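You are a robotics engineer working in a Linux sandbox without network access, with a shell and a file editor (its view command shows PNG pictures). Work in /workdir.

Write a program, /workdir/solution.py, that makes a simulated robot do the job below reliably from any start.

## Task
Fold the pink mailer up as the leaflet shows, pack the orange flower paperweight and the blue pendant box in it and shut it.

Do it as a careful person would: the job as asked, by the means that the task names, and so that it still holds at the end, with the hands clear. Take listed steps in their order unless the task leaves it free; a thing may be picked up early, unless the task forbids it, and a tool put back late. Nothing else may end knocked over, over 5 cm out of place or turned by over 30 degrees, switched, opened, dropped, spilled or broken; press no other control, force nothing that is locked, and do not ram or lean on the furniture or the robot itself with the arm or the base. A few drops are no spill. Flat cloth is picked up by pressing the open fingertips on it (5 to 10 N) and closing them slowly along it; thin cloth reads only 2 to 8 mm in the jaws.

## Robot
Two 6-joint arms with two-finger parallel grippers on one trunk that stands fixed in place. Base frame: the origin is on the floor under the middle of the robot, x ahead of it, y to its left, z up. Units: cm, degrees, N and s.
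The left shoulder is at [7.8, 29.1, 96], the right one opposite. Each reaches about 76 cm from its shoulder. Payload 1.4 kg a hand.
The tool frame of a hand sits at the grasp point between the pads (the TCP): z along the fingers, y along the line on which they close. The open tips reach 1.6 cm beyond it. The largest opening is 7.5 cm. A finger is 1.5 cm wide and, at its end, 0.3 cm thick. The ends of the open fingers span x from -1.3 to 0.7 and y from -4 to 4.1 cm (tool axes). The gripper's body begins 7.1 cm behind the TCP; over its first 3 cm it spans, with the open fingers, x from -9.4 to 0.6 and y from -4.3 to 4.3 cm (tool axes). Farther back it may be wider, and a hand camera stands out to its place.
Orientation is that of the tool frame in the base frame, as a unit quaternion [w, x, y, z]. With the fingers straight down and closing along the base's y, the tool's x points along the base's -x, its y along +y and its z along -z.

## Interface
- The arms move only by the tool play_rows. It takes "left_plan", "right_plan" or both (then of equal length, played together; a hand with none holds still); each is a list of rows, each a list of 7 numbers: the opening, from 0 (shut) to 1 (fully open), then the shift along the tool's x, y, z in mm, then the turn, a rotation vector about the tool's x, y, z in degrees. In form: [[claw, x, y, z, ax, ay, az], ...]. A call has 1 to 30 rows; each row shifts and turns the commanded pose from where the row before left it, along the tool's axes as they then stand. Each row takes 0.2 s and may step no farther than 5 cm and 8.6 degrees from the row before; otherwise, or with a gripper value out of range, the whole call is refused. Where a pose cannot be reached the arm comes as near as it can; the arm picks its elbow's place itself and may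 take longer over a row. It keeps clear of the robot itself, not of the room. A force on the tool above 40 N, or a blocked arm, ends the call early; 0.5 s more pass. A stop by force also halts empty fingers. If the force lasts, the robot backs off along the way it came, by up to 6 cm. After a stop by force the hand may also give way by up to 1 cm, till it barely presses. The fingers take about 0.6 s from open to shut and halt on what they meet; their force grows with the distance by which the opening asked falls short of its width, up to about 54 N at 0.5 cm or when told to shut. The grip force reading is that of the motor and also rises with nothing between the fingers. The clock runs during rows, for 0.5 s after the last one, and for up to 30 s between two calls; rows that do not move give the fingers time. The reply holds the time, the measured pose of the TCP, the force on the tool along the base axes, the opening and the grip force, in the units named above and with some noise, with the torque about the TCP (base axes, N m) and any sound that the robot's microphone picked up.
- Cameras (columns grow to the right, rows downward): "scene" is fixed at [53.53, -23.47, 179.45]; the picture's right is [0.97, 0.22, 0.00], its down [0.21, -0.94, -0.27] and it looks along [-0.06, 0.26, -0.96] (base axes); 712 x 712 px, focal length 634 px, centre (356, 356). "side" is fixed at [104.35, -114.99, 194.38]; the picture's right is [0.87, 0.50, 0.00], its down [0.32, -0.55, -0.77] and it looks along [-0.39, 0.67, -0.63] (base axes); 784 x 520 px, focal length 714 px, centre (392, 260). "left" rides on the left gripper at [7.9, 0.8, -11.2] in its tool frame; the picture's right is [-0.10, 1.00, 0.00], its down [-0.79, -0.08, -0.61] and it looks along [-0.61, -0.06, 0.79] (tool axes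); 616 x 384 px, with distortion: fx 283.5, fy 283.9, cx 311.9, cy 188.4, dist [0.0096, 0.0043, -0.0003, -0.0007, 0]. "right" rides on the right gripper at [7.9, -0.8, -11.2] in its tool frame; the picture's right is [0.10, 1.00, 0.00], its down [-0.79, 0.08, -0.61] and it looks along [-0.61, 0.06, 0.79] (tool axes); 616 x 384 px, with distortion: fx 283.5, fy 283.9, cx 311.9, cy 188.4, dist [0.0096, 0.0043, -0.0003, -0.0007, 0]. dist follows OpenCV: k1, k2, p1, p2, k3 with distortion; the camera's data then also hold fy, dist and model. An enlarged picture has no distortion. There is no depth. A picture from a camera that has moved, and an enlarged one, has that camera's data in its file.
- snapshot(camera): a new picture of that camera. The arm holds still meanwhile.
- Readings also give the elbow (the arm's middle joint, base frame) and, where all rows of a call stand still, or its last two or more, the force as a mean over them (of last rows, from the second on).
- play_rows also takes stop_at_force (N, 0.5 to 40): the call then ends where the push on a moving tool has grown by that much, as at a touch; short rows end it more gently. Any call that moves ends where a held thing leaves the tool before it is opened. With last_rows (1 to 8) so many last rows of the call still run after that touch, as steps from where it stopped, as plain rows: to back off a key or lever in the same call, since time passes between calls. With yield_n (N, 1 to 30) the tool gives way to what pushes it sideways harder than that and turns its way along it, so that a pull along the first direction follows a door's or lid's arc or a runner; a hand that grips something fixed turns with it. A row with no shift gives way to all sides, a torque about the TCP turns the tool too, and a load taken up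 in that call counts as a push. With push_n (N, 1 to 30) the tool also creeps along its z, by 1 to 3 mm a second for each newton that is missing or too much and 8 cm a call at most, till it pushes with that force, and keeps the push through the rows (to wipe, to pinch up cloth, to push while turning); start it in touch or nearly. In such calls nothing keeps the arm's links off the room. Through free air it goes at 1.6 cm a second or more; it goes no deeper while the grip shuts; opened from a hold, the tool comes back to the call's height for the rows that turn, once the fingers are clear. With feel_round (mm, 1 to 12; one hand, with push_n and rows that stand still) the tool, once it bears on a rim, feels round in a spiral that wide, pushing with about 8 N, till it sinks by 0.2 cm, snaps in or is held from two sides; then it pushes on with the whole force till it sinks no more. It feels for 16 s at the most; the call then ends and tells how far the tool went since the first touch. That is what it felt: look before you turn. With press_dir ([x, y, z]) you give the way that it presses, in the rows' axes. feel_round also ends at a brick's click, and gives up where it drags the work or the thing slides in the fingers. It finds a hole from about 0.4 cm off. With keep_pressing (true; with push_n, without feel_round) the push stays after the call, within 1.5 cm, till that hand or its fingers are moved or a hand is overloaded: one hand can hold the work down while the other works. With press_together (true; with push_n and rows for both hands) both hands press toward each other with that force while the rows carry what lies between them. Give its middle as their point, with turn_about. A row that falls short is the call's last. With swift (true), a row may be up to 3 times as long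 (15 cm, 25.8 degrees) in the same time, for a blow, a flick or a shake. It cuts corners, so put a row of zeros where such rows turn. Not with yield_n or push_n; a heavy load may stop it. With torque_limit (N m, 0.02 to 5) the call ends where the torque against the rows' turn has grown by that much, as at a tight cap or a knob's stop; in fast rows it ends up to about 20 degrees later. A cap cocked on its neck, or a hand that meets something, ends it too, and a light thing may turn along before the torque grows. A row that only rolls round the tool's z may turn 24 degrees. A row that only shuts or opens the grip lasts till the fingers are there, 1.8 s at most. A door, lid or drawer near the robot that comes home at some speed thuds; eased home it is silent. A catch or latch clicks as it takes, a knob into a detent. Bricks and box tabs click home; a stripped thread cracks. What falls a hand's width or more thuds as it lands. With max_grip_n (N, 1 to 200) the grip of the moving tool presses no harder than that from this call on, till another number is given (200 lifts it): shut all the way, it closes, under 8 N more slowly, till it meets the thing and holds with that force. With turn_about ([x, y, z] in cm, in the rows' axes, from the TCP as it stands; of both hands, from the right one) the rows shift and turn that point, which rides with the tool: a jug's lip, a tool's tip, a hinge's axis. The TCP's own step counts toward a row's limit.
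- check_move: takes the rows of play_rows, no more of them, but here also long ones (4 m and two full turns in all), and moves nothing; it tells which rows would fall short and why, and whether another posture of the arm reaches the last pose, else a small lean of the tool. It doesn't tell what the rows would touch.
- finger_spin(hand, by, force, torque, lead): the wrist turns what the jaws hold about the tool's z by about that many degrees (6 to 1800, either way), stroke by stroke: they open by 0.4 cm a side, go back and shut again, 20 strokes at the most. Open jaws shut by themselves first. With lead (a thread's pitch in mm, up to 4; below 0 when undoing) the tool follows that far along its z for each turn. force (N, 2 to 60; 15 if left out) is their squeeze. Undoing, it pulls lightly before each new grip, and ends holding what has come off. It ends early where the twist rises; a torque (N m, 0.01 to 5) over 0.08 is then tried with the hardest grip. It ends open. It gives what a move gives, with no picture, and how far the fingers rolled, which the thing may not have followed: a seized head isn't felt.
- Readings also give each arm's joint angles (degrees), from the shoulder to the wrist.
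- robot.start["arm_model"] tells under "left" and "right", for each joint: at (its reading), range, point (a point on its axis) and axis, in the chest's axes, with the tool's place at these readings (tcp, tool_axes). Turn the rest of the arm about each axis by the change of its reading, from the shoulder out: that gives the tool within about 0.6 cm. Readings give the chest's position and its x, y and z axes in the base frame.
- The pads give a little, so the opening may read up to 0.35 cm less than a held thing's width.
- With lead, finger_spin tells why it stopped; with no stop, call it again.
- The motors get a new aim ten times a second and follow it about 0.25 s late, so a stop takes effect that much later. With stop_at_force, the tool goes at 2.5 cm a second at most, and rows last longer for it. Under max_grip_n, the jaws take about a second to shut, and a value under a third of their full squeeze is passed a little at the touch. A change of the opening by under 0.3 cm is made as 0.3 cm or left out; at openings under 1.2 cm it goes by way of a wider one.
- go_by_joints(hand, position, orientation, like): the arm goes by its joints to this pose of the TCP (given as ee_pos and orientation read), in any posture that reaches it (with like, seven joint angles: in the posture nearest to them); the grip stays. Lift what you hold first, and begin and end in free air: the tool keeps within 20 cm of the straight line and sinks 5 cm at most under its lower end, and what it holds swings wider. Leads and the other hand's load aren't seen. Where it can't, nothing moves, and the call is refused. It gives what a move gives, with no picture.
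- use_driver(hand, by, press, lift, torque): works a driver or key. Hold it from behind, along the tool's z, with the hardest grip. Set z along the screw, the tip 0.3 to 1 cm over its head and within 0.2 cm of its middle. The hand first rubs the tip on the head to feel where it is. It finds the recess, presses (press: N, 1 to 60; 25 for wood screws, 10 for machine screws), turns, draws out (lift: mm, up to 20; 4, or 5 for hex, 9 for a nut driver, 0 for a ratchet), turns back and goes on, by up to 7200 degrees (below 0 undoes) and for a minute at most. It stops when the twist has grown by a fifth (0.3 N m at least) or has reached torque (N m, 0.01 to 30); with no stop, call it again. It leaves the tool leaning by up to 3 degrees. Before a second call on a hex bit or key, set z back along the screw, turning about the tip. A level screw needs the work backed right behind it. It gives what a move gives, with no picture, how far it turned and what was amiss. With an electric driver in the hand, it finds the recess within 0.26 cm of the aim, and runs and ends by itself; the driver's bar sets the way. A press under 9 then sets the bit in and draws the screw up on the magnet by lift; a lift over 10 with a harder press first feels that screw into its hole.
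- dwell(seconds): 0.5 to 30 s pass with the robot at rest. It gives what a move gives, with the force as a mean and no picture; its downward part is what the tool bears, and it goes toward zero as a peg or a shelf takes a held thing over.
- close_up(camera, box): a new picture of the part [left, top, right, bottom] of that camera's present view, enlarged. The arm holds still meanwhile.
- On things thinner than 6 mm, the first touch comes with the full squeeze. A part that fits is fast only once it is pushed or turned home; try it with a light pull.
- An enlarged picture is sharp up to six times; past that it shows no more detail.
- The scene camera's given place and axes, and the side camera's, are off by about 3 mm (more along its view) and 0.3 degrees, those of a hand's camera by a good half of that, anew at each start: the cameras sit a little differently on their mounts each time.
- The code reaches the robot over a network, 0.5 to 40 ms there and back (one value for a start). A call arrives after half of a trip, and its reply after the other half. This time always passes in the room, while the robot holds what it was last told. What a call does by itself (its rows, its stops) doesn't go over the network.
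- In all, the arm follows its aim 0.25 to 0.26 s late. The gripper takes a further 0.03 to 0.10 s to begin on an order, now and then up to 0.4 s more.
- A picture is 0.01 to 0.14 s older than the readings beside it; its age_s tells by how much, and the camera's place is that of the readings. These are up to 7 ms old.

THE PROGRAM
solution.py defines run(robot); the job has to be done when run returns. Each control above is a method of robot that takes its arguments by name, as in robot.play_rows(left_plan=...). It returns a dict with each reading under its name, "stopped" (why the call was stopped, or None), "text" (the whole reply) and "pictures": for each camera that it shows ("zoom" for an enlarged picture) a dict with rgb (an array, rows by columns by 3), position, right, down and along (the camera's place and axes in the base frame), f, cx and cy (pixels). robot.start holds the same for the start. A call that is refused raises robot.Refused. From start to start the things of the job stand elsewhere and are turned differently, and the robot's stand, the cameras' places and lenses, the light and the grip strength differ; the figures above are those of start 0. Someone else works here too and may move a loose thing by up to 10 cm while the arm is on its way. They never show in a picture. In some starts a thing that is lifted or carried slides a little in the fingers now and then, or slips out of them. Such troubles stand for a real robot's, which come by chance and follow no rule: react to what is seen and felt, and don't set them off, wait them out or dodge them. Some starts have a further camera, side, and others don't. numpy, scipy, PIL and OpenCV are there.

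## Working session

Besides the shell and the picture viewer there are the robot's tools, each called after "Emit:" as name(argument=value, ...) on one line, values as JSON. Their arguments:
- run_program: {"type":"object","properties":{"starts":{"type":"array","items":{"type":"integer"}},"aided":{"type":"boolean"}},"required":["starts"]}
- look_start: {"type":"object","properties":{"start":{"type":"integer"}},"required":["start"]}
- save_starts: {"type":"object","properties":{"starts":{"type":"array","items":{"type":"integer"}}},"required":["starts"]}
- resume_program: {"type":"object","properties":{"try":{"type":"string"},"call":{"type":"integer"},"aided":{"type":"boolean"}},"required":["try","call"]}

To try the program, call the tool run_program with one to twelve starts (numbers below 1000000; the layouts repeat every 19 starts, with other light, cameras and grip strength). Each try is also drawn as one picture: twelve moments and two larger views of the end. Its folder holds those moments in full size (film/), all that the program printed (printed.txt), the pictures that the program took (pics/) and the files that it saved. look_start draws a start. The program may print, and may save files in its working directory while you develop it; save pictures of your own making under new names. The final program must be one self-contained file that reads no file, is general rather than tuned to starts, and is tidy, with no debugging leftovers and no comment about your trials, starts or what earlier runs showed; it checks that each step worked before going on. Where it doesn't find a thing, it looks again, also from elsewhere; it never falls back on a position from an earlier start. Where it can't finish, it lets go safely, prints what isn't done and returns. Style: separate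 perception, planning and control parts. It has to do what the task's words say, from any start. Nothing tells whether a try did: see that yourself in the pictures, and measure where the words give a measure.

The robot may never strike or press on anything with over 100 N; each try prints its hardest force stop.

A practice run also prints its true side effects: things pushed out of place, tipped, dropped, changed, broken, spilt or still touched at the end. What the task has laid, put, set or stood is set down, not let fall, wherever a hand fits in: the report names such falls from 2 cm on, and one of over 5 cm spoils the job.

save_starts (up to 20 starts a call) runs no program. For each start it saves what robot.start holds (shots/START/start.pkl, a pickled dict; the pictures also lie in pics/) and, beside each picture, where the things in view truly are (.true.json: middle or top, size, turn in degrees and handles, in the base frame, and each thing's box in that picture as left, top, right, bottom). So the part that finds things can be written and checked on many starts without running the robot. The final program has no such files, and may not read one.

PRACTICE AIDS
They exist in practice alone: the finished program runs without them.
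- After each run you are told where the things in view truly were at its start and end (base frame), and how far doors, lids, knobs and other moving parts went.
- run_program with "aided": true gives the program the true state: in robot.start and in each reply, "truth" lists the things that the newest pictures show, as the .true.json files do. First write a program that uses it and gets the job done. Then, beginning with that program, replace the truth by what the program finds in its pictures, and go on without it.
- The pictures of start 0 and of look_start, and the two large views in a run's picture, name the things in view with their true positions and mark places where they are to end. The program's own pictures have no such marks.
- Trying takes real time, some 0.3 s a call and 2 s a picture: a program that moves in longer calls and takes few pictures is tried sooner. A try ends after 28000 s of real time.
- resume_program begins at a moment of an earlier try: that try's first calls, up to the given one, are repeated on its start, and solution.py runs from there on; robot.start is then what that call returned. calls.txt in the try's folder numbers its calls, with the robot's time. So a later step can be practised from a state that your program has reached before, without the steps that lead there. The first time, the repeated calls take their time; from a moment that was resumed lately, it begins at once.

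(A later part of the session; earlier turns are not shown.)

```bash
cd /workdir; cat src/b_sight.py src/b_things.py src/b_eyes.py
```

```text
# ============================================================================ perception: pictures


class View:
    """A picture without distortion or colour cast, and the camera that took it."""

    def __init__(self, picture):
        self.eye = np.array(picture["position"], float)
        self.axes = np.array([picture["right"], picture["down"], picture["along"]], float).T
        self.f, self.centre, rgb = picture["f"], np.array([picture["cx"], picture["cy"]], float), picture["rgb"]
        if "dist" in picture:
            matrix = lambda fy: np.array([[self.f, 0, picture["cx"]], [0, fy, picture["cy"]], [0, 0, 1]])
            rgb = cv2.undistort(rgb, matrix(picture["fy"]), np.array(picture["dist"]), None, matrix(self.f))
        rgb = cv2.GaussianBlur(rgb.astype(np.float32), (0, 0), 0.7) + 1
        some = rgb[::4, ::4].reshape(-1, 3)
        greys = some[(some.min(1) > 0.8 * some.max(1)) & (some.max(1) > 0.6 * np.percentile(some.max(1), 90))]
        rgb /= np.median(greys, 0) if len(greys) > 100 else np.percentile(some, 90)
        self.red, self.green, self.blue = np.moveaxis(rgb, -1, 0)
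        self.bright, self.size = rgb.max(-1), np.array(rgb.shape[1::-1])
        self.vivid = 1 - rgb.min(-1) / self.bright
        warm, cool = 1 - self.green / self.red, (self.blue - self.green) / self.red
        self.pink = np.clip((warm + 1.2 * np.minimum(cool, 0) - 3 * np.maximum(cool - 0.17, 0) - 0.04) / 0.16, 0, 1)
        dark = opened((self.bright < 0.42) & (self.pink < 0.5) & (self.vivid < 0.25) | (self.bright < 0.12), 7)
        self.hidden = cv2.dilate(dark.astype(np.uint8), np.ones((5, 5))).astype(np.float32)

    def moved(self, pivot, shift, twist):
        """The same picture, with the camera turned about a point and shifted."""
        view = copy.copy(self)
        view.eye, view.axes = pivot + shift + twist @ (self.eye - pivot), twist @ self.axes
        return view

    def depth(self, points):
        return (points - self.eye) @ self.axes[:, 2]

    def project(self, points):
        local = (points - self.eye) @ self.axes
        return self.centre + self.f * local[..., :2] / np.maximum(local[..., 2:], 0.1)

    def on_level(self, pixels, height):
        """The points at a height that are seen at these pixels."""
        flat = (np.asarray(pixels, float) - self.centre) / self.f
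        rays = np.concatenate([flat, np.ones_like(flat[..., :1])], -1) @ self.axes.T
        return self.eye + rays * (height - self.eye[2]) / np.minimum(rays[..., 2:], -0.05)

    def read(self, layer, pixels, outside=0.0):
        """A layer's values at a table of pixels."""
        return cv2.remap(np.float32(layer), np.float32(pixels), None, cv2.INTER_LINEAR, borderValue=outside)


def opened(mask, width):
    disc = cv2.getStructuringElement(cv2.MORPH_ELLIPSE, (width, width))
    return cv2.morphologyEx(mask.astype(np.uint8), cv2.MORPH_OPEN, disc) > 0


def patches(mask, least=30):
    """The pixels of each connected patch of a mask, the largest first."""
    _, labels, stats, _ = cv2.connectedComponentsWithStats(mask.astype(np.uint8))
    return [np.argwhere(labels == k)[:, ::-1] for k in 1 + np.argsort(-stats[1:, 4])[:20] if stats[k, 4] >= least]


# ============================================================================ perception: the mailer


def rim_samples():
    """Points along the rims of both faces of all panels: their panels, places on the blank, and directions."""
    samples = []
    for k, (_, _, _, outline) in enumerate(PANELS.values()):
        for a, b in zip(outline, np.roll(outline, -1, 0)):
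            count = max(1, round(np.linalg.norm(b - a) / 0.6))
            samples += [(k, a + (n + 0.5) / count * (b - a) + face * CARD / 2 * Z, unit(b - a)) for n in range(count) for face in (1, -1)]
    return [np.array(column) for column in zip(*samples)]


def slab(name):
    """The planes that bound a panel, and which of them look pink: the faces and creases do, the cut edges don't."""
    hull = ConvexHull(PANELS[name][3][:, :2])
    outside = hull.points[hull.simplices].mean(1) + 0.1 * hull.equations[:, :2]
    creases = np.any([(outside @ sides[:, :2].T + sides[:, 2]).max(1) < 0 for sides in PANEL_SIDES.values()], 0)
    return np.r_[np.insert(hull.equations, 2, 0, 1), [[0, 0, 1, -CARD / 2], [0, 0, -1, -CARD / 2]]], np.r_[creases, True, True]


RIM_PANELS, RIM_POINTS, RIM_WAYS = rim_samples()
SLABS = {name: slab(name) for name in PANELS}


def rim_points(mailer, which):
    origins, axes = (np.array(part)[RIM_PANELS[which]] for part in zip(*mailer.frames().values()))
    return origins + apply(axes, RIM_POINTS[which]), apply(axes, RIM_WAYS[which])


def cast_rays(mailer, eye, targets):
    """How far each ray from an eye through a target gets, and whether it ends on pink."""
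    rays = unit(targets - eye)
    reach, pink = np.full(len(rays), np.inf), np.zeros(len(rays), bool)
    for name, (origin, axes) in mailer.frames().items():
        planes, coloured = SLABS[name]
        rate = rays @ axes @ planes[:, :3].T + 1e-12
        crossing = -((eye - origin) @ axes @ planes[:, :3].T + planes[:, 3]) / rate
        entries = np.where(rate < 0, crossing, 0)
        entry = entries.max(1)
        hit = (entry < np.where(rate > 0, crossing, np.inf).min(1)) & (entry < reach)
        reach[hit], pink[hit] = entry[hit], coloured[entries[hit].argmax(1)]
    return reach, pink


class Edges:
    """The borders of pink that a view should show of the mailer, each matched with one within reach in the picture."""

    def __init__(self, mailer, view, reach, panels=PANELS):
        which = np.flatnonzero(np.isin(RIM_PANELS, [list(PANELS).index(name) for name in panels]))
        points, ways = rim_points(mailer, which)
        across, margin = unit(np.cross(ways, points - view.eye)), max(reach / 3, 0.07)
        (near, pink), (far, other) = (cast_rays(mailer, view.eye, points + s * margin * across) for s in (1, -1))
        shown = (pink != other) & (np.minimum(near, far) > np.linalg.norm(points - view.eye, axis=1) - 0.5 - 3 * margin)
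        steps = np.linspace(-1, 1, 25) * (reach + 2 * margin)
        lines = view.project(points[:, None] + steps[:, None] * (np.where(pink, -1, 1)[:, None] * across)[:, None])
        shown &= (view.depth(points) > 4) & (view.read(view.hidden, lines, 1).max(1) < 0.5)
        profile, span = view.read(view.pink, lines)[shown], max(1, round(12 * margin / (reach + 2 * margin)))
        fall = profile[:, :-2 * span] - profile[:, 2 * span:]
        middles = steps[span:-span]
        peak = (fall - 0.2 * (middles / reach) ** 2).argmax(1)
        self.strength = fall[np.arange(len(fall)), peak]
        weights = np.maximum(fall - 0.4 * self.strength[:, None], 1e-6) * (np.abs(middles - middles[peak, None]) < 1.5 * margin)
        self.offsets = weights @ middles / weights.sum(1)
        pixels_per_cm = (lines[shown, 13] - lines[shown, 11]) / (steps[13] - steps[11])
        self.found = lines[shown, 12] + self.offsets[:, None] * pixels_per_cm
        normals = unit(view.project(points + 0.05 * ways) - view.project(points))[shown, ::-1] * [1, -1]
        self.gauge = normals * view.depth(points[shown])[:, None] / view.f
        self.which, self.reach = which[shown], reach

    def misses(self, mailer, view):
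        """How far the matched borders lie from those of a mailer, in cm."""
        return ((view.project(rim_points(mailer, self.which)[0]) - self.found) * self.gauge).sum(1)

    @property
    def matches(self):
        return np.clip(self.strength / 0.5, 0, 1) * np.exp(-((self.offsets / self.reach) ** 2))


def adjust(model, spreads, reaches, start=None):
    """The values for which a model, which gives pairs of mailer and view, fits the pictures; spreads say how far from zero they are likely."""
    x, spreads = np.zeros(len(spreads)) if start is None else start.copy(), np.array(spreads, float)
    for reach in reaches:
        edges = [Edges(mailer, view, reach) for mailer, view in model(x)]
        misses = lambda x: np.concatenate([e.misses(*pair) for e, pair in zip(edges, model(x))])
        miss, trust = misses(x), np.concatenate([np.clip(e.strength / 0.4 - 0.5, 0, 1) for e in edges])
        slopes = np.array([(misses(x + 0.01 * step) - miss) / 0.01 for step in np.diag(spreads)]).T
        scale, change = max(reach / 4, 0.06), np.zeros(len(x))
        for wide in (3, 2, 1, 1, 1):
            weights = trust / ((wide * scale) ** 2 + (miss + slopes @ change) ** 2) / 4
            change = -np.linalg.solve(slopes.T * weights @ slopes + np.eye(len(x)), slopes.T * weights @ miss + x / spreads)
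        x += change * spreads
    return x


def search_mailer(view, mailer, turns):
    """The place, anywhere in a view, at which the mailer's shape covers the pink best."""
    cell, count = 0.4, 170
    pink = view.pink - 0.4 * (1 - view.pink) * (1 - view.hidden)
    reach = np.linspace(-1, 1, 2 * count + 1) * count * cell
    seen = view.read(pink, view.project(mailer.origin + reach[:, None, None] * Y + reach[:, None] * X))
    options = []
    for angle in turns:
        turned, shape = Mailer(mailer.origin, mailer.yaw + angle, mailer.folds), np.zeros((count + 1, count + 1), np.float32)
        for name, (origin, axes) in turned.frames().items():
            shadow = view.on_level(view.project(origin + PANELS[name][3] @ axes.T), TABLE) - mailer.origin
            cv2.fillPoly(shape, [np.int32(8 * (shadow[:, :2] / cell + count / 2))], 1, shift=3)
        shape -= 0.5 * (cv2.dilate(shape, np.ones((5, 5))) - shape)
        _, score, _, corner = cv2.minMaxLoc(cv2.matchTemplate(seen, shape, cv2.TM_CCORR))
        options.append((score, angle, corner))
    _, angle, corner = max(options)
    return Mailer(mailer.origin[:2] + (np.array(corner) - count / 2) * cell, mailer.yaw + angle, mailer.folds)


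def carried_by(panel):
    """A panel and all that hang on it."""
    return [panel] + [name for child, (parent, *_) in PANELS.items() if parent == panel for name in carried_by(child)]


def nudged(mailer, x):
    """A mailer with its place, its turn and, as far as they are given, its folds changed."""
    changes = np.r_[0, x[3:], np.zeros(len(PANELS))]
    return Mailer(mailer.origin[:2] + x[:2], mailer.yaw + x[2], {name: fold + change for (name, fold), change in zip(mailer.folds.items(), changes)})


def panned(view, twist):
    return view.moved(view.eye, 0, rot_exp(twist))


def fit_place(view, mailer):
    return nudged(mailer, adjust(lambda x: [(nudged(mailer, x), view)], [1, 1, 3], (1.2, 0.7, 0.45, 0.3)))


def fit_mailer(above, others, mailer, doubtful=()):
    """The mailer as views show it, from a guess that may be far out at the folds of the doubtful panels."""
    mailer = fit_place(above, mailer)
    others = [panned(view, adjust(lambda x: [(mailer, panned(view, x))], [0.5] * 3, (0.8, 0.5, 0.3))) for view in others]
    for panel in doubtful:
        def likeness(angle):
            matches = np.concatenate([Edges(mailer.folded({panel: angle}), view, 0.25, carried_by(panel)).matches for view in (above, *others)])
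            return (matches - 0.35).sum() - abs(angle - mailer.folds[panel]) / 20
        step = 2 if panel in ("back wall", "lid") else 4
        mailer = mailer.folded({panel: max(np.arange(0, 121, step), key=likeness)})
    spreads = [0.5, 0.5, 2] + [6 if name in doubtful else 2.5 for name in PANELS][1:]

    def model(x):
        state, twists = nudged(mailer, x[:len(spreads)]), x[len(spreads):].reshape(-1, 3)
        return [(state, above)] + [(state, panned(view, twist)) for view, twist in zip(others, twists)]

    return model(adjust(model, spreads + [0.3] * 3 * len(others), (0.6, 0.45, 0.3, 0.2, 0.2)))[0][0]


def agreement(view, mailer, reach=0.3):
    """The share of the mailer's borders that a view shows in their places, and their number."""
    matches = Edges(mailer, view, reach).matches
    return matches.sum() / (len(matches) + 5), len(matches)


# ============================================================================ perception: the other things

WEIGHT, BOX = "orange flower paperweight", "blue pendant box"
BOARD_HALF, BOARD_HEIGHT = (11, 6.5), 1.1
SHAPES = {  # outline and height
    "board": (np.array([(1, 1), (-1, 1), (-1, -1), (1, -1)]) * BOARD_HALF, BOARD_HEIGHT),
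    BOX: (np.array([(1, 1), (-1, 1), (-1, -1), (1, -1)]) * [2.5, 3.5], 2.0),
    WEIGHT: (2.2 * np.array([(cos(a), sin(a)) for a in range(0, 360, 15)]), 2.2),
}
LEAFLET_SLANT, TABLE_WIDTH = 30, 111
DRAWINGS = np.array([(10.1, 5.5), (-10.3, 5.3)] + [(x, 14.3) for x in (-15.3, -5.2, 4.9)] + [(x, 21.9) for x in (-15.3, -5.2, 4.9, 15)])


class Thing:
    """An upright prism, and the middle of its foot."""

    def __init__(self, name, foot, yaw):
        self.name, self.foot, self.yaw, self.axes = name, np.array(foot, float), yaw, turn(Z, yaw)
        self.outline, self.height = SHAPES[name]

    def corners(self):
        return self.foot + np.array([(x, y, z) for x, y in self.outline for z in (0, self.height)]) @ self.axes.T

    def block(self):
        return Block([*self.outline.min(0), 0], [*self.outline.max(0), self.height], self.foot, self.axes)


def fit_thing(view, name, pixels, level):
    """The thing on a level whose outline fits a patch best, and by how many cm it misses."""
    ways = np.array([(cos(a), sin(a)) for a in range(0, 360, 10)]).T
    middle = view.on_level((pixels.min(0) + pixels.max(0)) / 2, level + SHAPES[name][1] / 2)
    extent, scale = (pixels @ ways).max(0), view.depth(middle) / view.f
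    thing = lambda x: Thing(name, (x[0], x[1], level), x[2])
    misses = lambda x: ((view.project(thing(x).corners()) @ ways).max(0) - extent) * scale
    best = min((least_squares(misses, [*middle[:2], yaw], loss="soft_l1", f_scale=0.15) for yaw in (0, 45, 90, 135)), key=lambda fit: fit.cost)
    return thing(best.x), np.abs(best.fun).mean()


def purple(view):
    return (view.blue > 1.2 * view.green) & (view.red > 0.97 * view.green) & (view.blue > 1.08 * view.red)


def find_board(view):
    for pixels in patches(opened(purple(view), 3))[:1]:
        felt = view.on_level(pixels, TABLE + BOARD_HEIGHT)[:, :2]
        middle, (length, width), yaw = cv2.minAreaRect(np.float32(felt))
        if min(length, width) > 9:
            return Thing("board", (*middle, TABLE), yaw + 90 * (width > length))
    return None


def find_item(view, name, level):
    """The paperweight or the box, or None; level gives the height of what carries a thing at a place."""
    red, green, blue = view.red, view.green, view.blue
    if name == WEIGHT:
        colour = (red > 1.28 * green) & (green > 1.15 * blue) & (red > 0.45)
    else:
        colour = (blue > 1.25 * red) & (green > 1.1 * red) & (blue > 0.25)
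    felt = np.zeros(colour.shape, np.uint8)
    for pixels in patches(opened(purple(view), 3))[:1]:
        cv2.fillConvexPoly(felt, cv2.convexHull(pixels), 1)
    pale = (cv2.erode(felt, np.ones((5, 5))) > 0) & (green > 0.88 * blue) & (green > 0.9)  # print or glare, where it shows against the board
    fits = []
    for pixels in patches(cv2.morphologyEx(np.uint8(opened(colour | pale, 3)), cv2.MORPH_CLOSE, np.ones((5, 5))))[:8]:
        if colour[pixels[:, 1], pixels[:, 0]].mean() > 0.04:
            fits.append(fit_thing(view, name, cv2.convexHull(pixels)[:, 0], level(view.on_level(pixels.mean(0), TABLE + 2))))
    thing, miss = min(fits, key=lambda fit: fit[1], default=(None, 9))
    return thing if miss < 0.3 else None


def find_leaflet(view, mailer):
    """The leaflet's stand as an obstacle, or None; it is known by the places of its drawings."""
    drawings = [pixels.mean(0) for pixels in patches(opened(view.pink > 0.25, 5), 60)]
    drawings = np.array([spot for spot in drawings if min(mailer.distances(view.on_level(spot, TABLE)).values()) > 1])
    slant, options = turn(X, -LEAFLET_SLANT), [(3.0, None, None)]
    for spot in drawings[:4]:
        for yaw in range(-170, -9):
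            axes = turn(Z, yaw) @ slant
            layout = np.insert(DRAWINGS, 1, 0, 1) @ axes.T
            foot = view.on_level(spot, TABLE + layout[0, 2]) - layout[0]
            misses = np.linalg.norm(view.project(foot + layout)[:, None] - drawings, axis=-1).min(1) * view.depth(foot) / view.f
            options.append((np.minimum(misses[1:], 4).mean(), foot, axes))
    _, foot, axes = min(options, key=lambda option: option[0])
    return None if foot is None else Block((-21, 0, 0), (21, 25, 31), foot, axes)


def find_table(view, leaflet):
    """The table's near right corner and its axes: along the front edge to the right, to the back, and up."""
    facing = round(np.degrees(np.arctan2(leaflet.axes[1, 0], leaflet.axes[0, 0])))
    wood = opened((view.vivid > 0.2) & (view.green > 1.1 * view.blue), 7)
    top = cv2.blur(np.float32((view.bright > 0.6) & (view.vivid < 0.15)), (3, 3))
    beyond_it = np.maximum(wood, 0.35 * opened(view.bright < 0.4, 7))
    steps, options = np.arange(-60, 60.0), []
    for yaw in range(facing - 25, facing + 26):
        axes = turn(Z, yaw)
        places = [45, -5, TABLE] - steps[:, None, None] * axes[:, 0] + steps[:, None] * axes[:, 1]
        on, off = (view.read(layer, view.project(places)) for layer in (top, beyond_it))
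        right, front = (on[2:] * off[:-2]).sum(1)[:60], (on[:, 2:] * off[:, :-2]).sum(0)[:60]
        options.append((right.max() + front.max(), places[right.argmax() + 1, front.argmax() + 1], axes))
    return max(options, key=lambda option: option[0])[1:]


# ============================================================================ perception: the cameras


class Eyes:
    """Takes pictures, and knows by how much the cameras' given places are off."""

    def __init__(self, robot, arms):
        self.robot, self.arms = robot, arms
        self.lenses = {camera: View(robot.start["pictures"][camera]) for camera in ("scene", *SIDE)}
        self.errors = {camera: np.zeros(6) for camera in self.lenses}
        self.mounts = {}
        for hand, arm in arms.items():
            view, (tip, R) = self.lenses[hand], arm.read_pose
            self.mounts[hand] = (view.eye - tip) @ R, R.T @ view.axes

    def corrected(self, camera, view, error, offset=None):
        """A view from where its camera truly is; a hand's camera also shares the offsets of the arm's joints."""
        view = copy.copy(view)
        if camera in SIDE:
            place, axes = self.mounts[camera]
            R = view.axes @ axes.T
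            offset = self.arms[camera].offset if offset is None else offset
            tip, R = forward(camera, inverse(camera, view.eye - R @ place, R)[0] + offset)
            view.eye, view.axes = tip + R @ place, R @ axes
        view.eye, view.axes = view.eye + view.axes @ error[:3], view.axes @ rot_exp(error[3:])
        return view

    def as_given(self, camera, around=None, half=0.0):
        """A camera's whole view, or the enlarged part that reaches so far round a point."""
        if around is not None:
            lens = copy.copy(self.lenses[camera])
            if camera in SIDE:
                (tip, R), (place, axes) = self.arms[camera].pose, self.mounts[camera]
                lens.eye, lens.axes = tip + R @ place, R @ axes
            middle, reach = lens.project(around), half * lens.f / lens.depth(around)
            box = np.clip([middle - reach, middle + reach], 0, lens.size)
            if (box[1] - box[0]).min() > 40:
                return View(self.robot.close_up(camera=camera, box=[int(edge) for edge in box.ravel()])["pictures"]["zoom"])
        return View(self.robot.snapshot(camera=camera)["pictures"][camera])

    def view(self, camera, around=None, half=0.0):
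        return self.corrected(camera, self.as_given(camera, around, half), self.errors[camera])

    def view_of(self, mailer, camera="scene"):
        points = rim_points(mailer, slice(None))[0]
        middle = (points.min(0) + points.max(0)) / 2
        return self.view(camera, middle, np.linalg.norm(points - middle, axis=1).max() + 2)

    def in_place(self, mailer):
        """Whether the mailer still lies where it is taken to be."""
        view = self.view_of(mailer)
        seen = fit_place(view, mailer)
        share, count = agreement(view, seen)
        return count < 40 or share > 0.4 and np.linalg.norm(seen.origin - mailer.origin) < 0.45 and abs(seen.yaw - mailer.yaw) < 2

    def calibrate(self, mailer, shots):
        """Finds the cameras' errors and the joints' offsets for which pictures, as given, all show the same mailer."""
        def parts(x):
            scene, left, right, left_joints, right_joints = x[3:].reshape(5, 6)
            return {"scene": scene, "left": left, "right": right}, {"scene": None, "left": left_joints, "right": right_joints}

        def model(x):
            state, (errors, offsets) = nudged(mailer, x[:3]), parts(x)
            return [(state, self.corrected(camera, view, errors[camera], offsets[camera])) for camera, view in shots]

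        spreads = [1, 1, 1] + [0.3, 0.3, 0.5, 0.3, 0.3, 0.3] + [0.15] * 12 + [1, 1, 1, 2.5, 2.5, 2.5] * 2
        x = adjust(model, spreads, (4, 4, 3, 2, 1.4, 1, 0.7, 0.5, 0.4, 0.3, 0.3))
        self.errors, offsets = parts(x)
        return {hand: offsets[hand] for hand in SIDE}, [agreement(view, state, 0.5)[0] for state, view in model(x)]
```

```bash
cd /workdir; cat src/c_plan.py src/d_ctrl.py
```

```text
# ============================================================================ planning

REST = np.array([-9, -12, 102, 78, 72, -66.0])  # an arm that is out of the way, with its camera on the work
NO_LOAD = np.zeros(6)


class Stuck(Exception):
    """A step can't be planned or didn't work."""


class Moved(Stuck):
    """A thing isn't where it was seen."""


def hand_attitudes():
    leans = [np.eye(3)]
    for tilt in range(8, 73, 8):
        count = 4 * max(2, round(tilt / 8 + 0.6))
        leans += [turn(np.array([cos(a), sin(a), 0]), tilt) for a in np.arange(count) * 360 / count]
    return np.array([lean @ turn(Z, roll) @ FINGERS_DOWN for lean in leans for roll in range(0, 360, 30)])


ATTITUDES = hand_attitudes()


def tip_reach(R, way, gap=0.0):
    """How far the fingertips' ends stand out from their middle along a way."""
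    along = np.abs(way @ R)
    return 0.55 * along[..., 0] + (0.22 + gap / 2) * along[..., 1]


class Scene:
    """What the arms have to keep clear of."""

    def __init__(self, mailer, things, table=None):
        self.mailer, self.things, self.table = mailer, things, table

    def having(self, mailer):
        return Scene(mailer, self.things, self.table)

    def distance(self, points):
        """How far points are from the table, the mailer and the things."""
        things = [block.distance(points) for block in self.things.values()]
        return np.min([points[..., 2] - TABLE, *self.mailer.distances(points).values(), *things], 0)

    def room_for(self, places):
        """How far the mailer, at places (x, y, yaw), would be from the things, and its base from the table's edge."""
        mailer, places = self.mailer, np.asarray(places, float)
        origins, axes = np.insert(places[..., None, :2], 2, TABLE, -1), transpose(turn(Z, places[..., 2]))
        rim = origins + (rim_points(mailer, slice(None, None, 7))[0] - mailer.origin) @ mailer.axes @ axes
        base = origins + PANELS["base"][3] @ axes
        return np.min([-self.table.distance(base).max(-1)] + [block.distance(rim).min(-1) for block in self.things.values()], 0)

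    def clearance(self, balls, mailer=None, touching=(), other=None):
        """Spare room of arm postures, in cm beyond what is needed."""
        room = np.minimum(BEAM.distance(balls), MAST.distance(balls)) - RADII - 2
        room[..., :2] = 9
        near_tip = np.minimum(0.12 * FROM_TIP, 1)
        for name, block in self.things.items():
            gaps = block.distance(balls) - RADII - near_tip
            room = np.minimum(room, np.where(FROM_TIP < 8, 9, gaps) if name in touching else gaps)
        gaps = balls[..., 2] - TABLE
        for name, distance in (mailer or self.mailer).distances(balls).items():
            gaps = np.minimum(gaps, np.where(FROM_TIP < 7, 9, distance) if name in touching else distance)
        gaps = (gaps - RADII) / np.maximum(near_tip, 0.3) - 0.6
        room = np.minimum(room, np.where(FROM_TIP < (2 if touching else 0), 9, gaps)).min(-1)
        return room if other is None else np.minimum(room, arm_clearance(balls, other))


def arm_clearance(balls, other):
    """Spare room between postures of one arm and one or more of the other."""
    other = other.reshape(-1, 3)
    radii = np.resize(RADII, len(other))
    squares = (balls**2).sum(-1)[..., None] + (other**2).sum(-1) - 2 * balls @ other.T
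    return ((np.sqrt(np.maximum(squares, 0)) - radii).min(-1) - RADII).min(-1) - 1.3


def tightness(room):
    return np.where(room < 0, 40 - 20 * room, 0) + 1.5 * np.maximum(2 - room, 0) ** 2


class Station:
    """A place that the fingertips have to pass, with what is asked of the hand there.

    place and liking are functions of the hand's attitudes; liking is a cost, about 1 for a fair one.
    """

    def __init__(self, place, liking, gap=0.0, mailer=None, touching=(), load=NO_LOAD, steady=1.0, turned=np.eye(3), attitudes=None):
        self.place = place if callable(place) else lambda R: np.broadcast_to(place, R.shape[:-1])
        self.liking, self.gap, self.mailer, self.touching, self.steady = liking, gap, mailer, touching, steady
        self.load, self.turned, self.attitudes = np.r_[load, 0, 0, 0][:6], turned, attitudes


class Course:
    """The attitudes in which one hand can pass a row of stations."""

    def __init__(self, scene, hand, stations, attitudes=None, keep=420):
        self.hand, self.stations, self.options = hand, stations, []
        usual = scene.mailer.axes @ ATTITUDES if attitudes is None else attitudes
        for station in stations:
            attitudes = usual if station.attitudes is None else station.attitudes
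            R = station.turned @ attitudes
            tips = station.place(R)
            q, spare = inverse(hand, tips, R)
            cost = station.liking(R) + tightness((spare - 7) / 5)
            best = np.argsort(cost)[:keep]
            best = best[cost[best] <= max(35, cost.min())]
            balls = arm_balls(hand, q[best], station.gap)
            cost = cost[best] + tightness(scene.clearance(balls, station.mailer, station.touching))
            self.options.append((cost, q[best], tips[best], attitudes[best], balls))

    def best(self, other=None, start=None):
        """(cost, poses, spheres) of the best way through, past the other arm's spheres."""
        total, trail, before = None, [], None
        for station, (cost, q, _, R, balls) in zip(self.stations, self.options):
            if other is not None:
                cost = cost + tightness(arm_clearance(balls, other))
            if total is None:
                total = cost if start is None else cost + np.abs(q - start).max(1) / 120
            else:
                swing = np.degrees(np.arccos(np.clip((np.einsum("aij,bij->ab", R, before[1]) - 1) / 2, -1, 1)))
                jump = np.abs(q[:, None] - before[0]).max(-1)
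                step = total + station.steady * (swing / 25 + (swing / 22) ** 2) + 50 * (jump > 70)
                trail.append(step.argmin(1))
                total = cost + step.min(1)
            before = q, R
        picks = [total.argmin()]
        for back in trail[::-1]:
            picks.insert(0, back[picks[0]])
        chosen = [[part[k] for part in option] for option, k in zip(self.options, picks)]
        poses = [Pose(c[2], s.turned @ c[3], s.gap, s.load) for c, s in zip(chosen, self.stations)]
        return total.min(), poses, np.array([c[4] for c in chosen])


class Pose:
    """An aim for one hand: fingertips, attitude, opening and the push (N, N cm) to exert."""

    def __init__(self, tip, R, gap, load=NO_LOAD):
        self.tip, self.R, self.gap, self.load = np.array(tip, float), R, gap, np.r_[load, 0, 0, 0][:6]

    def but(self, shift=0.0, gap=None, load=None):
        return Pose(self.tip + shift, self.R, self.gap if gap is None else gap, self.load if load is None else load)

    def toward(self, other, share):
        R = self.R @ rot_exp(share * rot_log(self.R.T @ other.R))
        return Pose(self.tip + share * (other.tip - self.tip), R, other.gap, self.load + share * (other.load - self.load))


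def finely(poses, step):
    path = poses[:1]
    for a, b in zip(poses, poses[1:]):
        count = int(max(np.linalg.norm(b.tip - a.tip), np.linalg.norm(rot_log(a.R.T @ b.R)) / 25) / step) + 1
        path += [a.toward(b, (k + 1) / count) for k in range(count)]
    return path


def plan_transit(scene, hand, start, goal, gap, other, cargo=None):
    """Joint angles that lead an arm, with any points that it carries, from one posture to another through free air."""

    def room(q):
        spare = scene.clearance(arm_balls(hand, q, gap), other=other)
        if cargo is None:
            return spare
        tips, R = forward(hand, q)
        return np.minimum(spare, scene.distance(tips[:, None] + cargo @ transpose(R)).min(-1) - 0.6)

    nodes = [start, goal, REST]
    for end in (start, goal):
        tip, R = forward(hand, end)
        home = unit((forward(hand, REST)[0] - tip) * [1, 1, 0])
        for shift in (4 * Z, 10 * Z, 18 * Z, -6 * R[:, 2], 6 * home + 3 * Z, 10 * home + 12 * Z, 5 * X + 6 * Z):
            nodes.append(inverse(hand, tip + shift, R)[0])
    chance = np.random.default_rng(0)
    mix = chance.dirichlet([1, 1, 0.7], 90) @ np.array(nodes[:3])
    nodes = np.r_[nodes, mix + chance.normal(0, [12, 14, 14, 18, 18, 25], mix.shape)]
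    spare = room(nodes)
    usable = (spare > 1) & (nodes > JOINT_RANGE[:, 0] + 6).all(1) & (nodes < JOINT_RANGE[:, 1] - 6).all(1) & (nodes[:, 2] > 30)
    usable[:2] = True
    nodes, spare = nodes[usable], spare[usable]
    length = (np.abs(nodes[:, None] - nodes) * [1.5, 1.5, 1.5, 1, 1, 0.8]).max(-1) + 8
    checked = set()
    for _ in range(250):
        route = shortest_route(length)
        if route is None:
            break
        for a, b in zip(route, route[1:]):
            if (a, b) not in checked:
                checked.add((a, b))
                share = np.linspace(0, 1, int(length[a, b] / 3) + 2)
                ramp = share * length[a, b] / 15
                need = np.minimum(np.minimum(spare[a] - 0.2 + ramp, spare[b] - 0.2 + ramp[::-1]), 1)
                if (room(nodes[a] + share[:, None] * (nodes[b] - nodes[a])) < need).any():
                    length[a, b] = length[b, a] = np.inf
                    break
        else:
            return nodes[route[1:]]
    raise Stuck(f"no free way for the {hand} arm")


def shortest_route(length):
    """The shortest way from node 0 to node 1 of a graph, or None."""
    total, back = length[0].copy(), np.zeros(len(length), int)
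    for _ in range(5):
        step = total[:, None] + length
        better = step.min(0) < total
        back, total = np.where(better, step.argmin(0), back), np.minimum(total, step.min(0))
    route = [1]
    while route[0]:
        route.insert(0, back[route[0]])
    return route if np.isfinite(total[1]) else None


# ============================================================================ control


class Arm:
    """Turns aims into rows, making up for the joints' offsets, friction and give."""

    def __init__(self, hand, reading):
        self.hand, self.offset, self.rub = hand, np.zeros(6), np.zeros(6)
        self.read(reading)
        self.restart(self.gap)

    def read(self, reading):
        R = Rotation.from_quat(np.roll(reading[self.hand + "_orientation"], -1)).as_matrix()
        self.read_pose = reading[self.hand + "_ee_pos"] + R @ TIP, R
        self.read_joints = inverse(self.hand, *self.read_pose)[0]
        self.gap = reading[self.hand + "_finger_gap"]
        self.grip = reading[self.hand + "_gripper_force"]
        self.force = np.array(reading[self.hand + "_ft_force"])

    def restart(self, gap):
        """The command has become the measured pose."""
        self.command = self.read_pose
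        self.aim = Pose(*self.pose, gap)

    def set_offset(self, offset):
        """The joints truly stand this far from their readings."""
        aim = self.aim_joints + offset - self.offset
        self.offset, self.aim = offset, Pose(*forward(self.hand, aim), self.aim.gap)

    @property
    def joints(self):
        return self.read_joints + self.offset

    @property
    def pose(self):
        return forward(self.hand, self.joints)

    @property
    def tip(self):
        return self.pose[0]

    @property
    def aim_joints(self):
        return inverse(self.hand, self.aim.tip, self.aim.R)[0]

    def balls(self):
        return arm_balls(self.hand, self.aim_joints, self.aim.gap)

    def rows_to_joints(self, q, gap):
        tip, R = forward(self.hand, q)
        rows = []
        while True:
            now, axes = self.command
            shift = axes.T @ ((tip - R @ TIP) - (now - axes @ TIP))
            twist = rot_log(axes.T @ R)
            share = 1 / max(np.linalg.norm(shift) / 4.95, np.linalg.norm(twist) / 8.5, 1)
            turned = axes @ rot_exp(twist * share)
            self.command = now - axes @ TIP + axes @ shift * share + turned @ TIP, turned
            rows.append([float(x) for x in (np.clip(gap / FULL_GAP, 0, 1), *shift * share * 10, *twist * share)])
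            if share == 1:
                return rows

    def take_back(self, rows):
        """Rows that were made ready haven't been played."""
        tip, R = self.command
        centre = tip - R @ TIP
        for row in rows[::-1]:
            R = R @ rot_exp(row[4:]).T
            centre = centre - R @ row[1:4] / 10
        self.command, self.aim = (centre + R @ TIP, R), Pose(*self.pose, self.aim.gap)

    def deflection(self, pose):
        """Joint angles of a pose, and by how much its load bends the joints."""
        q = inverse(self.hand, pose.tip, pose.R)[0]
        torque = jacobian(self.hand, q).T @ np.r_[np.degrees(pose.load[:3]), pose.load[3:]] / 100
        return q, np.degrees(torque / JOINT_STIFFNESS)

    def compliance(self):
        """The fingertips' give, in cm for a newton."""
        J = np.degrees(jacobian(self.hand, self.aim_joints)[:3])
        return J @ (J / JOINT_STIFFNESS).T / 100

    def rows_to(self, pose):
        (q, bend), (q_before, bend_before) = self.deflection(pose), self.deflection(self.aim)
        self.rub = np.clip(self.rub + (q - q_before + 0.3 * (bend - bend_before)) / 0.12, -1, 1)
        self.aim = pose
        return self.rows_to_joints(q - self.offset + JOINT_FRICTION * self.rub + bend, pose.gap)

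    def rows_along(self, poses, step=3.0, swing=6.0):
        rows = []
        for pose in poses:
            a = self.aim
            twist = rot_log(a.R.T @ pose.R)
            count = max(np.linalg.norm(pose.tip - a.tip) / step, np.linalg.norm(twist) / swing, np.linalg.norm((pose.load - a.load)[:3]) / 4, 1)
            for t in np.linspace(0, 1, int(np.ceil(count - 1e-6)) + 1)[1:]:
                rows += self.rows_to(a.toward(pose, t))
        return rows

    def rows_through(self, postures, gap):
        rows = []
        for q in postures:
            start = self.aim_joints
            tips, R = forward(self.hand, np.linspace(start, q, 9))
            travel = np.linalg.norm(np.diff(tips, axis=0), axis=1).max() / 4.2
            swing = np.linalg.norm(rot_log(transpose(R[:-1]) @ R[1:]), axis=1).max() / 7.6
            for between in np.linspace(start, q, int(8 * max(travel, swing)) + 2)[1:]:
                rows += self.rows_to(Pose(*forward(self.hand, between), gap))
        return rows

    def rows_to_trim(self):
        """A nudge that takes each joint the last bit through its friction."""
        error = self.aim_joints - self.joints
        command, way = inverse(self.hand, *self.command)[0], np.sign(error)
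        held = np.maximum((command - self.read_joints) * way, 0.7 * JOINT_FRICTION)
        off = np.abs(error) > [0.08, 0.1, 0.1, 0.2, 0.2, 0.5]
        self.rub = np.where(off, way, self.rub)
        return self.rows_to_joints(np.where(off, self.read_joints + error + way * held, command), self.aim.gap)


class Body:
    """Both arms, and the calls that move them."""

    def __init__(self, robot):
        self.robot, self.heard = robot, ""
        self.arms = {hand: Arm(hand, robot.start) for hand in SIDE}

    def note(self, reading):
        self.heard += "".join(line for line in reading["text"].splitlines() if line.startswith("heard"))
        for arm in self.arms.values():
            if arm.hand + "_ee_pos" in reading:
                arm.read(reading)
        return reading

    def play(self, plans, **options):
        """Plays rows; tells whether they ran to their end."""
        count = max(map(len, plans.values()))
        plans = {hand: rows + [[rows[-1][0], 0, 0, 0, 0, 0, 0]] * (count - len(rows)) for hand, rows in plans.items()}
        for first in range(0, count, 30):
            try:
                reply = self.note(self.robot.play_rows(**{hand + "_plan": rows[first:first + 30] for hand, rows in plans.items()}, **options))
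            except self.robot.Refused as refusal:
                for hand, rows in plans.items():
                    self.arms[hand].take_back(rows[first:])
                raise Stuck(str(refusal))
            if reply["stopped"] or "out of reach" in reply["text"]:
                for hand in plans:
                    self.arms[hand].restart(self.arms[hand].aim.gap)
                return False
        return True

    def move(self, hand, poses, step=3.0, swing=6.0, **options):
        return self.play({hand: self.arms[hand].rows_along(poses, step, swing)}, **options)

    def trim(self, hand, tolerance=0.12, tries=2):
        arm = self.arms[hand]
        for _ in range(tries):
            if np.linalg.norm(arm.tip - arm.aim.tip) > tolerance:
                self.play({hand: arm.rows_to_trim()})

    def move_both(self, routes, step):
        """Leads both hands through their poses, in step with each other."""
        plans = {hand: [] for hand in routes}
        for poses in zip(*routes.values()):
            legs = {hand: (self.arms[hand].aim, pose) for hand, pose in zip(routes, poses)}
            count = max(max(np.linalg.norm(b.tip - a.tip) / step, np.linalg.norm(rot_log(a.R.T @ b.R)) / 5, np.linalg.norm(b.load - a.load) / 3) for a, b in legs.values())
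            for share in np.linspace(0, 1, int(count) + 2)[1:]:
                for hand, (a, b) in legs.items():
                    plans[hand] += self.arms[hand].rows_to(a.toward(b, share))
        return self.play(plans)

    def travel(self, scene, hand, pose, cargo=None):
        """Takes a hand through free air to a pose."""
        arm = self.arms[hand]
        goal = inverse(hand, pose.tip, pose.R)[0]
        gap = arm.gap if cargo is not None else max(pose.gap, min(arm.gap, 3))
        way = plan_transit(scene, hand, arm.aim_joints, goal, gap, self.arms[OTHER[hand]].balls(), cargo)
        if not self.play({hand: arm.rows_through(way, pose.gap)}):
            raise Stuck(f"the {hand} arm was stopped on its way")

    def wait(self, seconds):
        self.note(self.robot.dwell(seconds=seconds))
```

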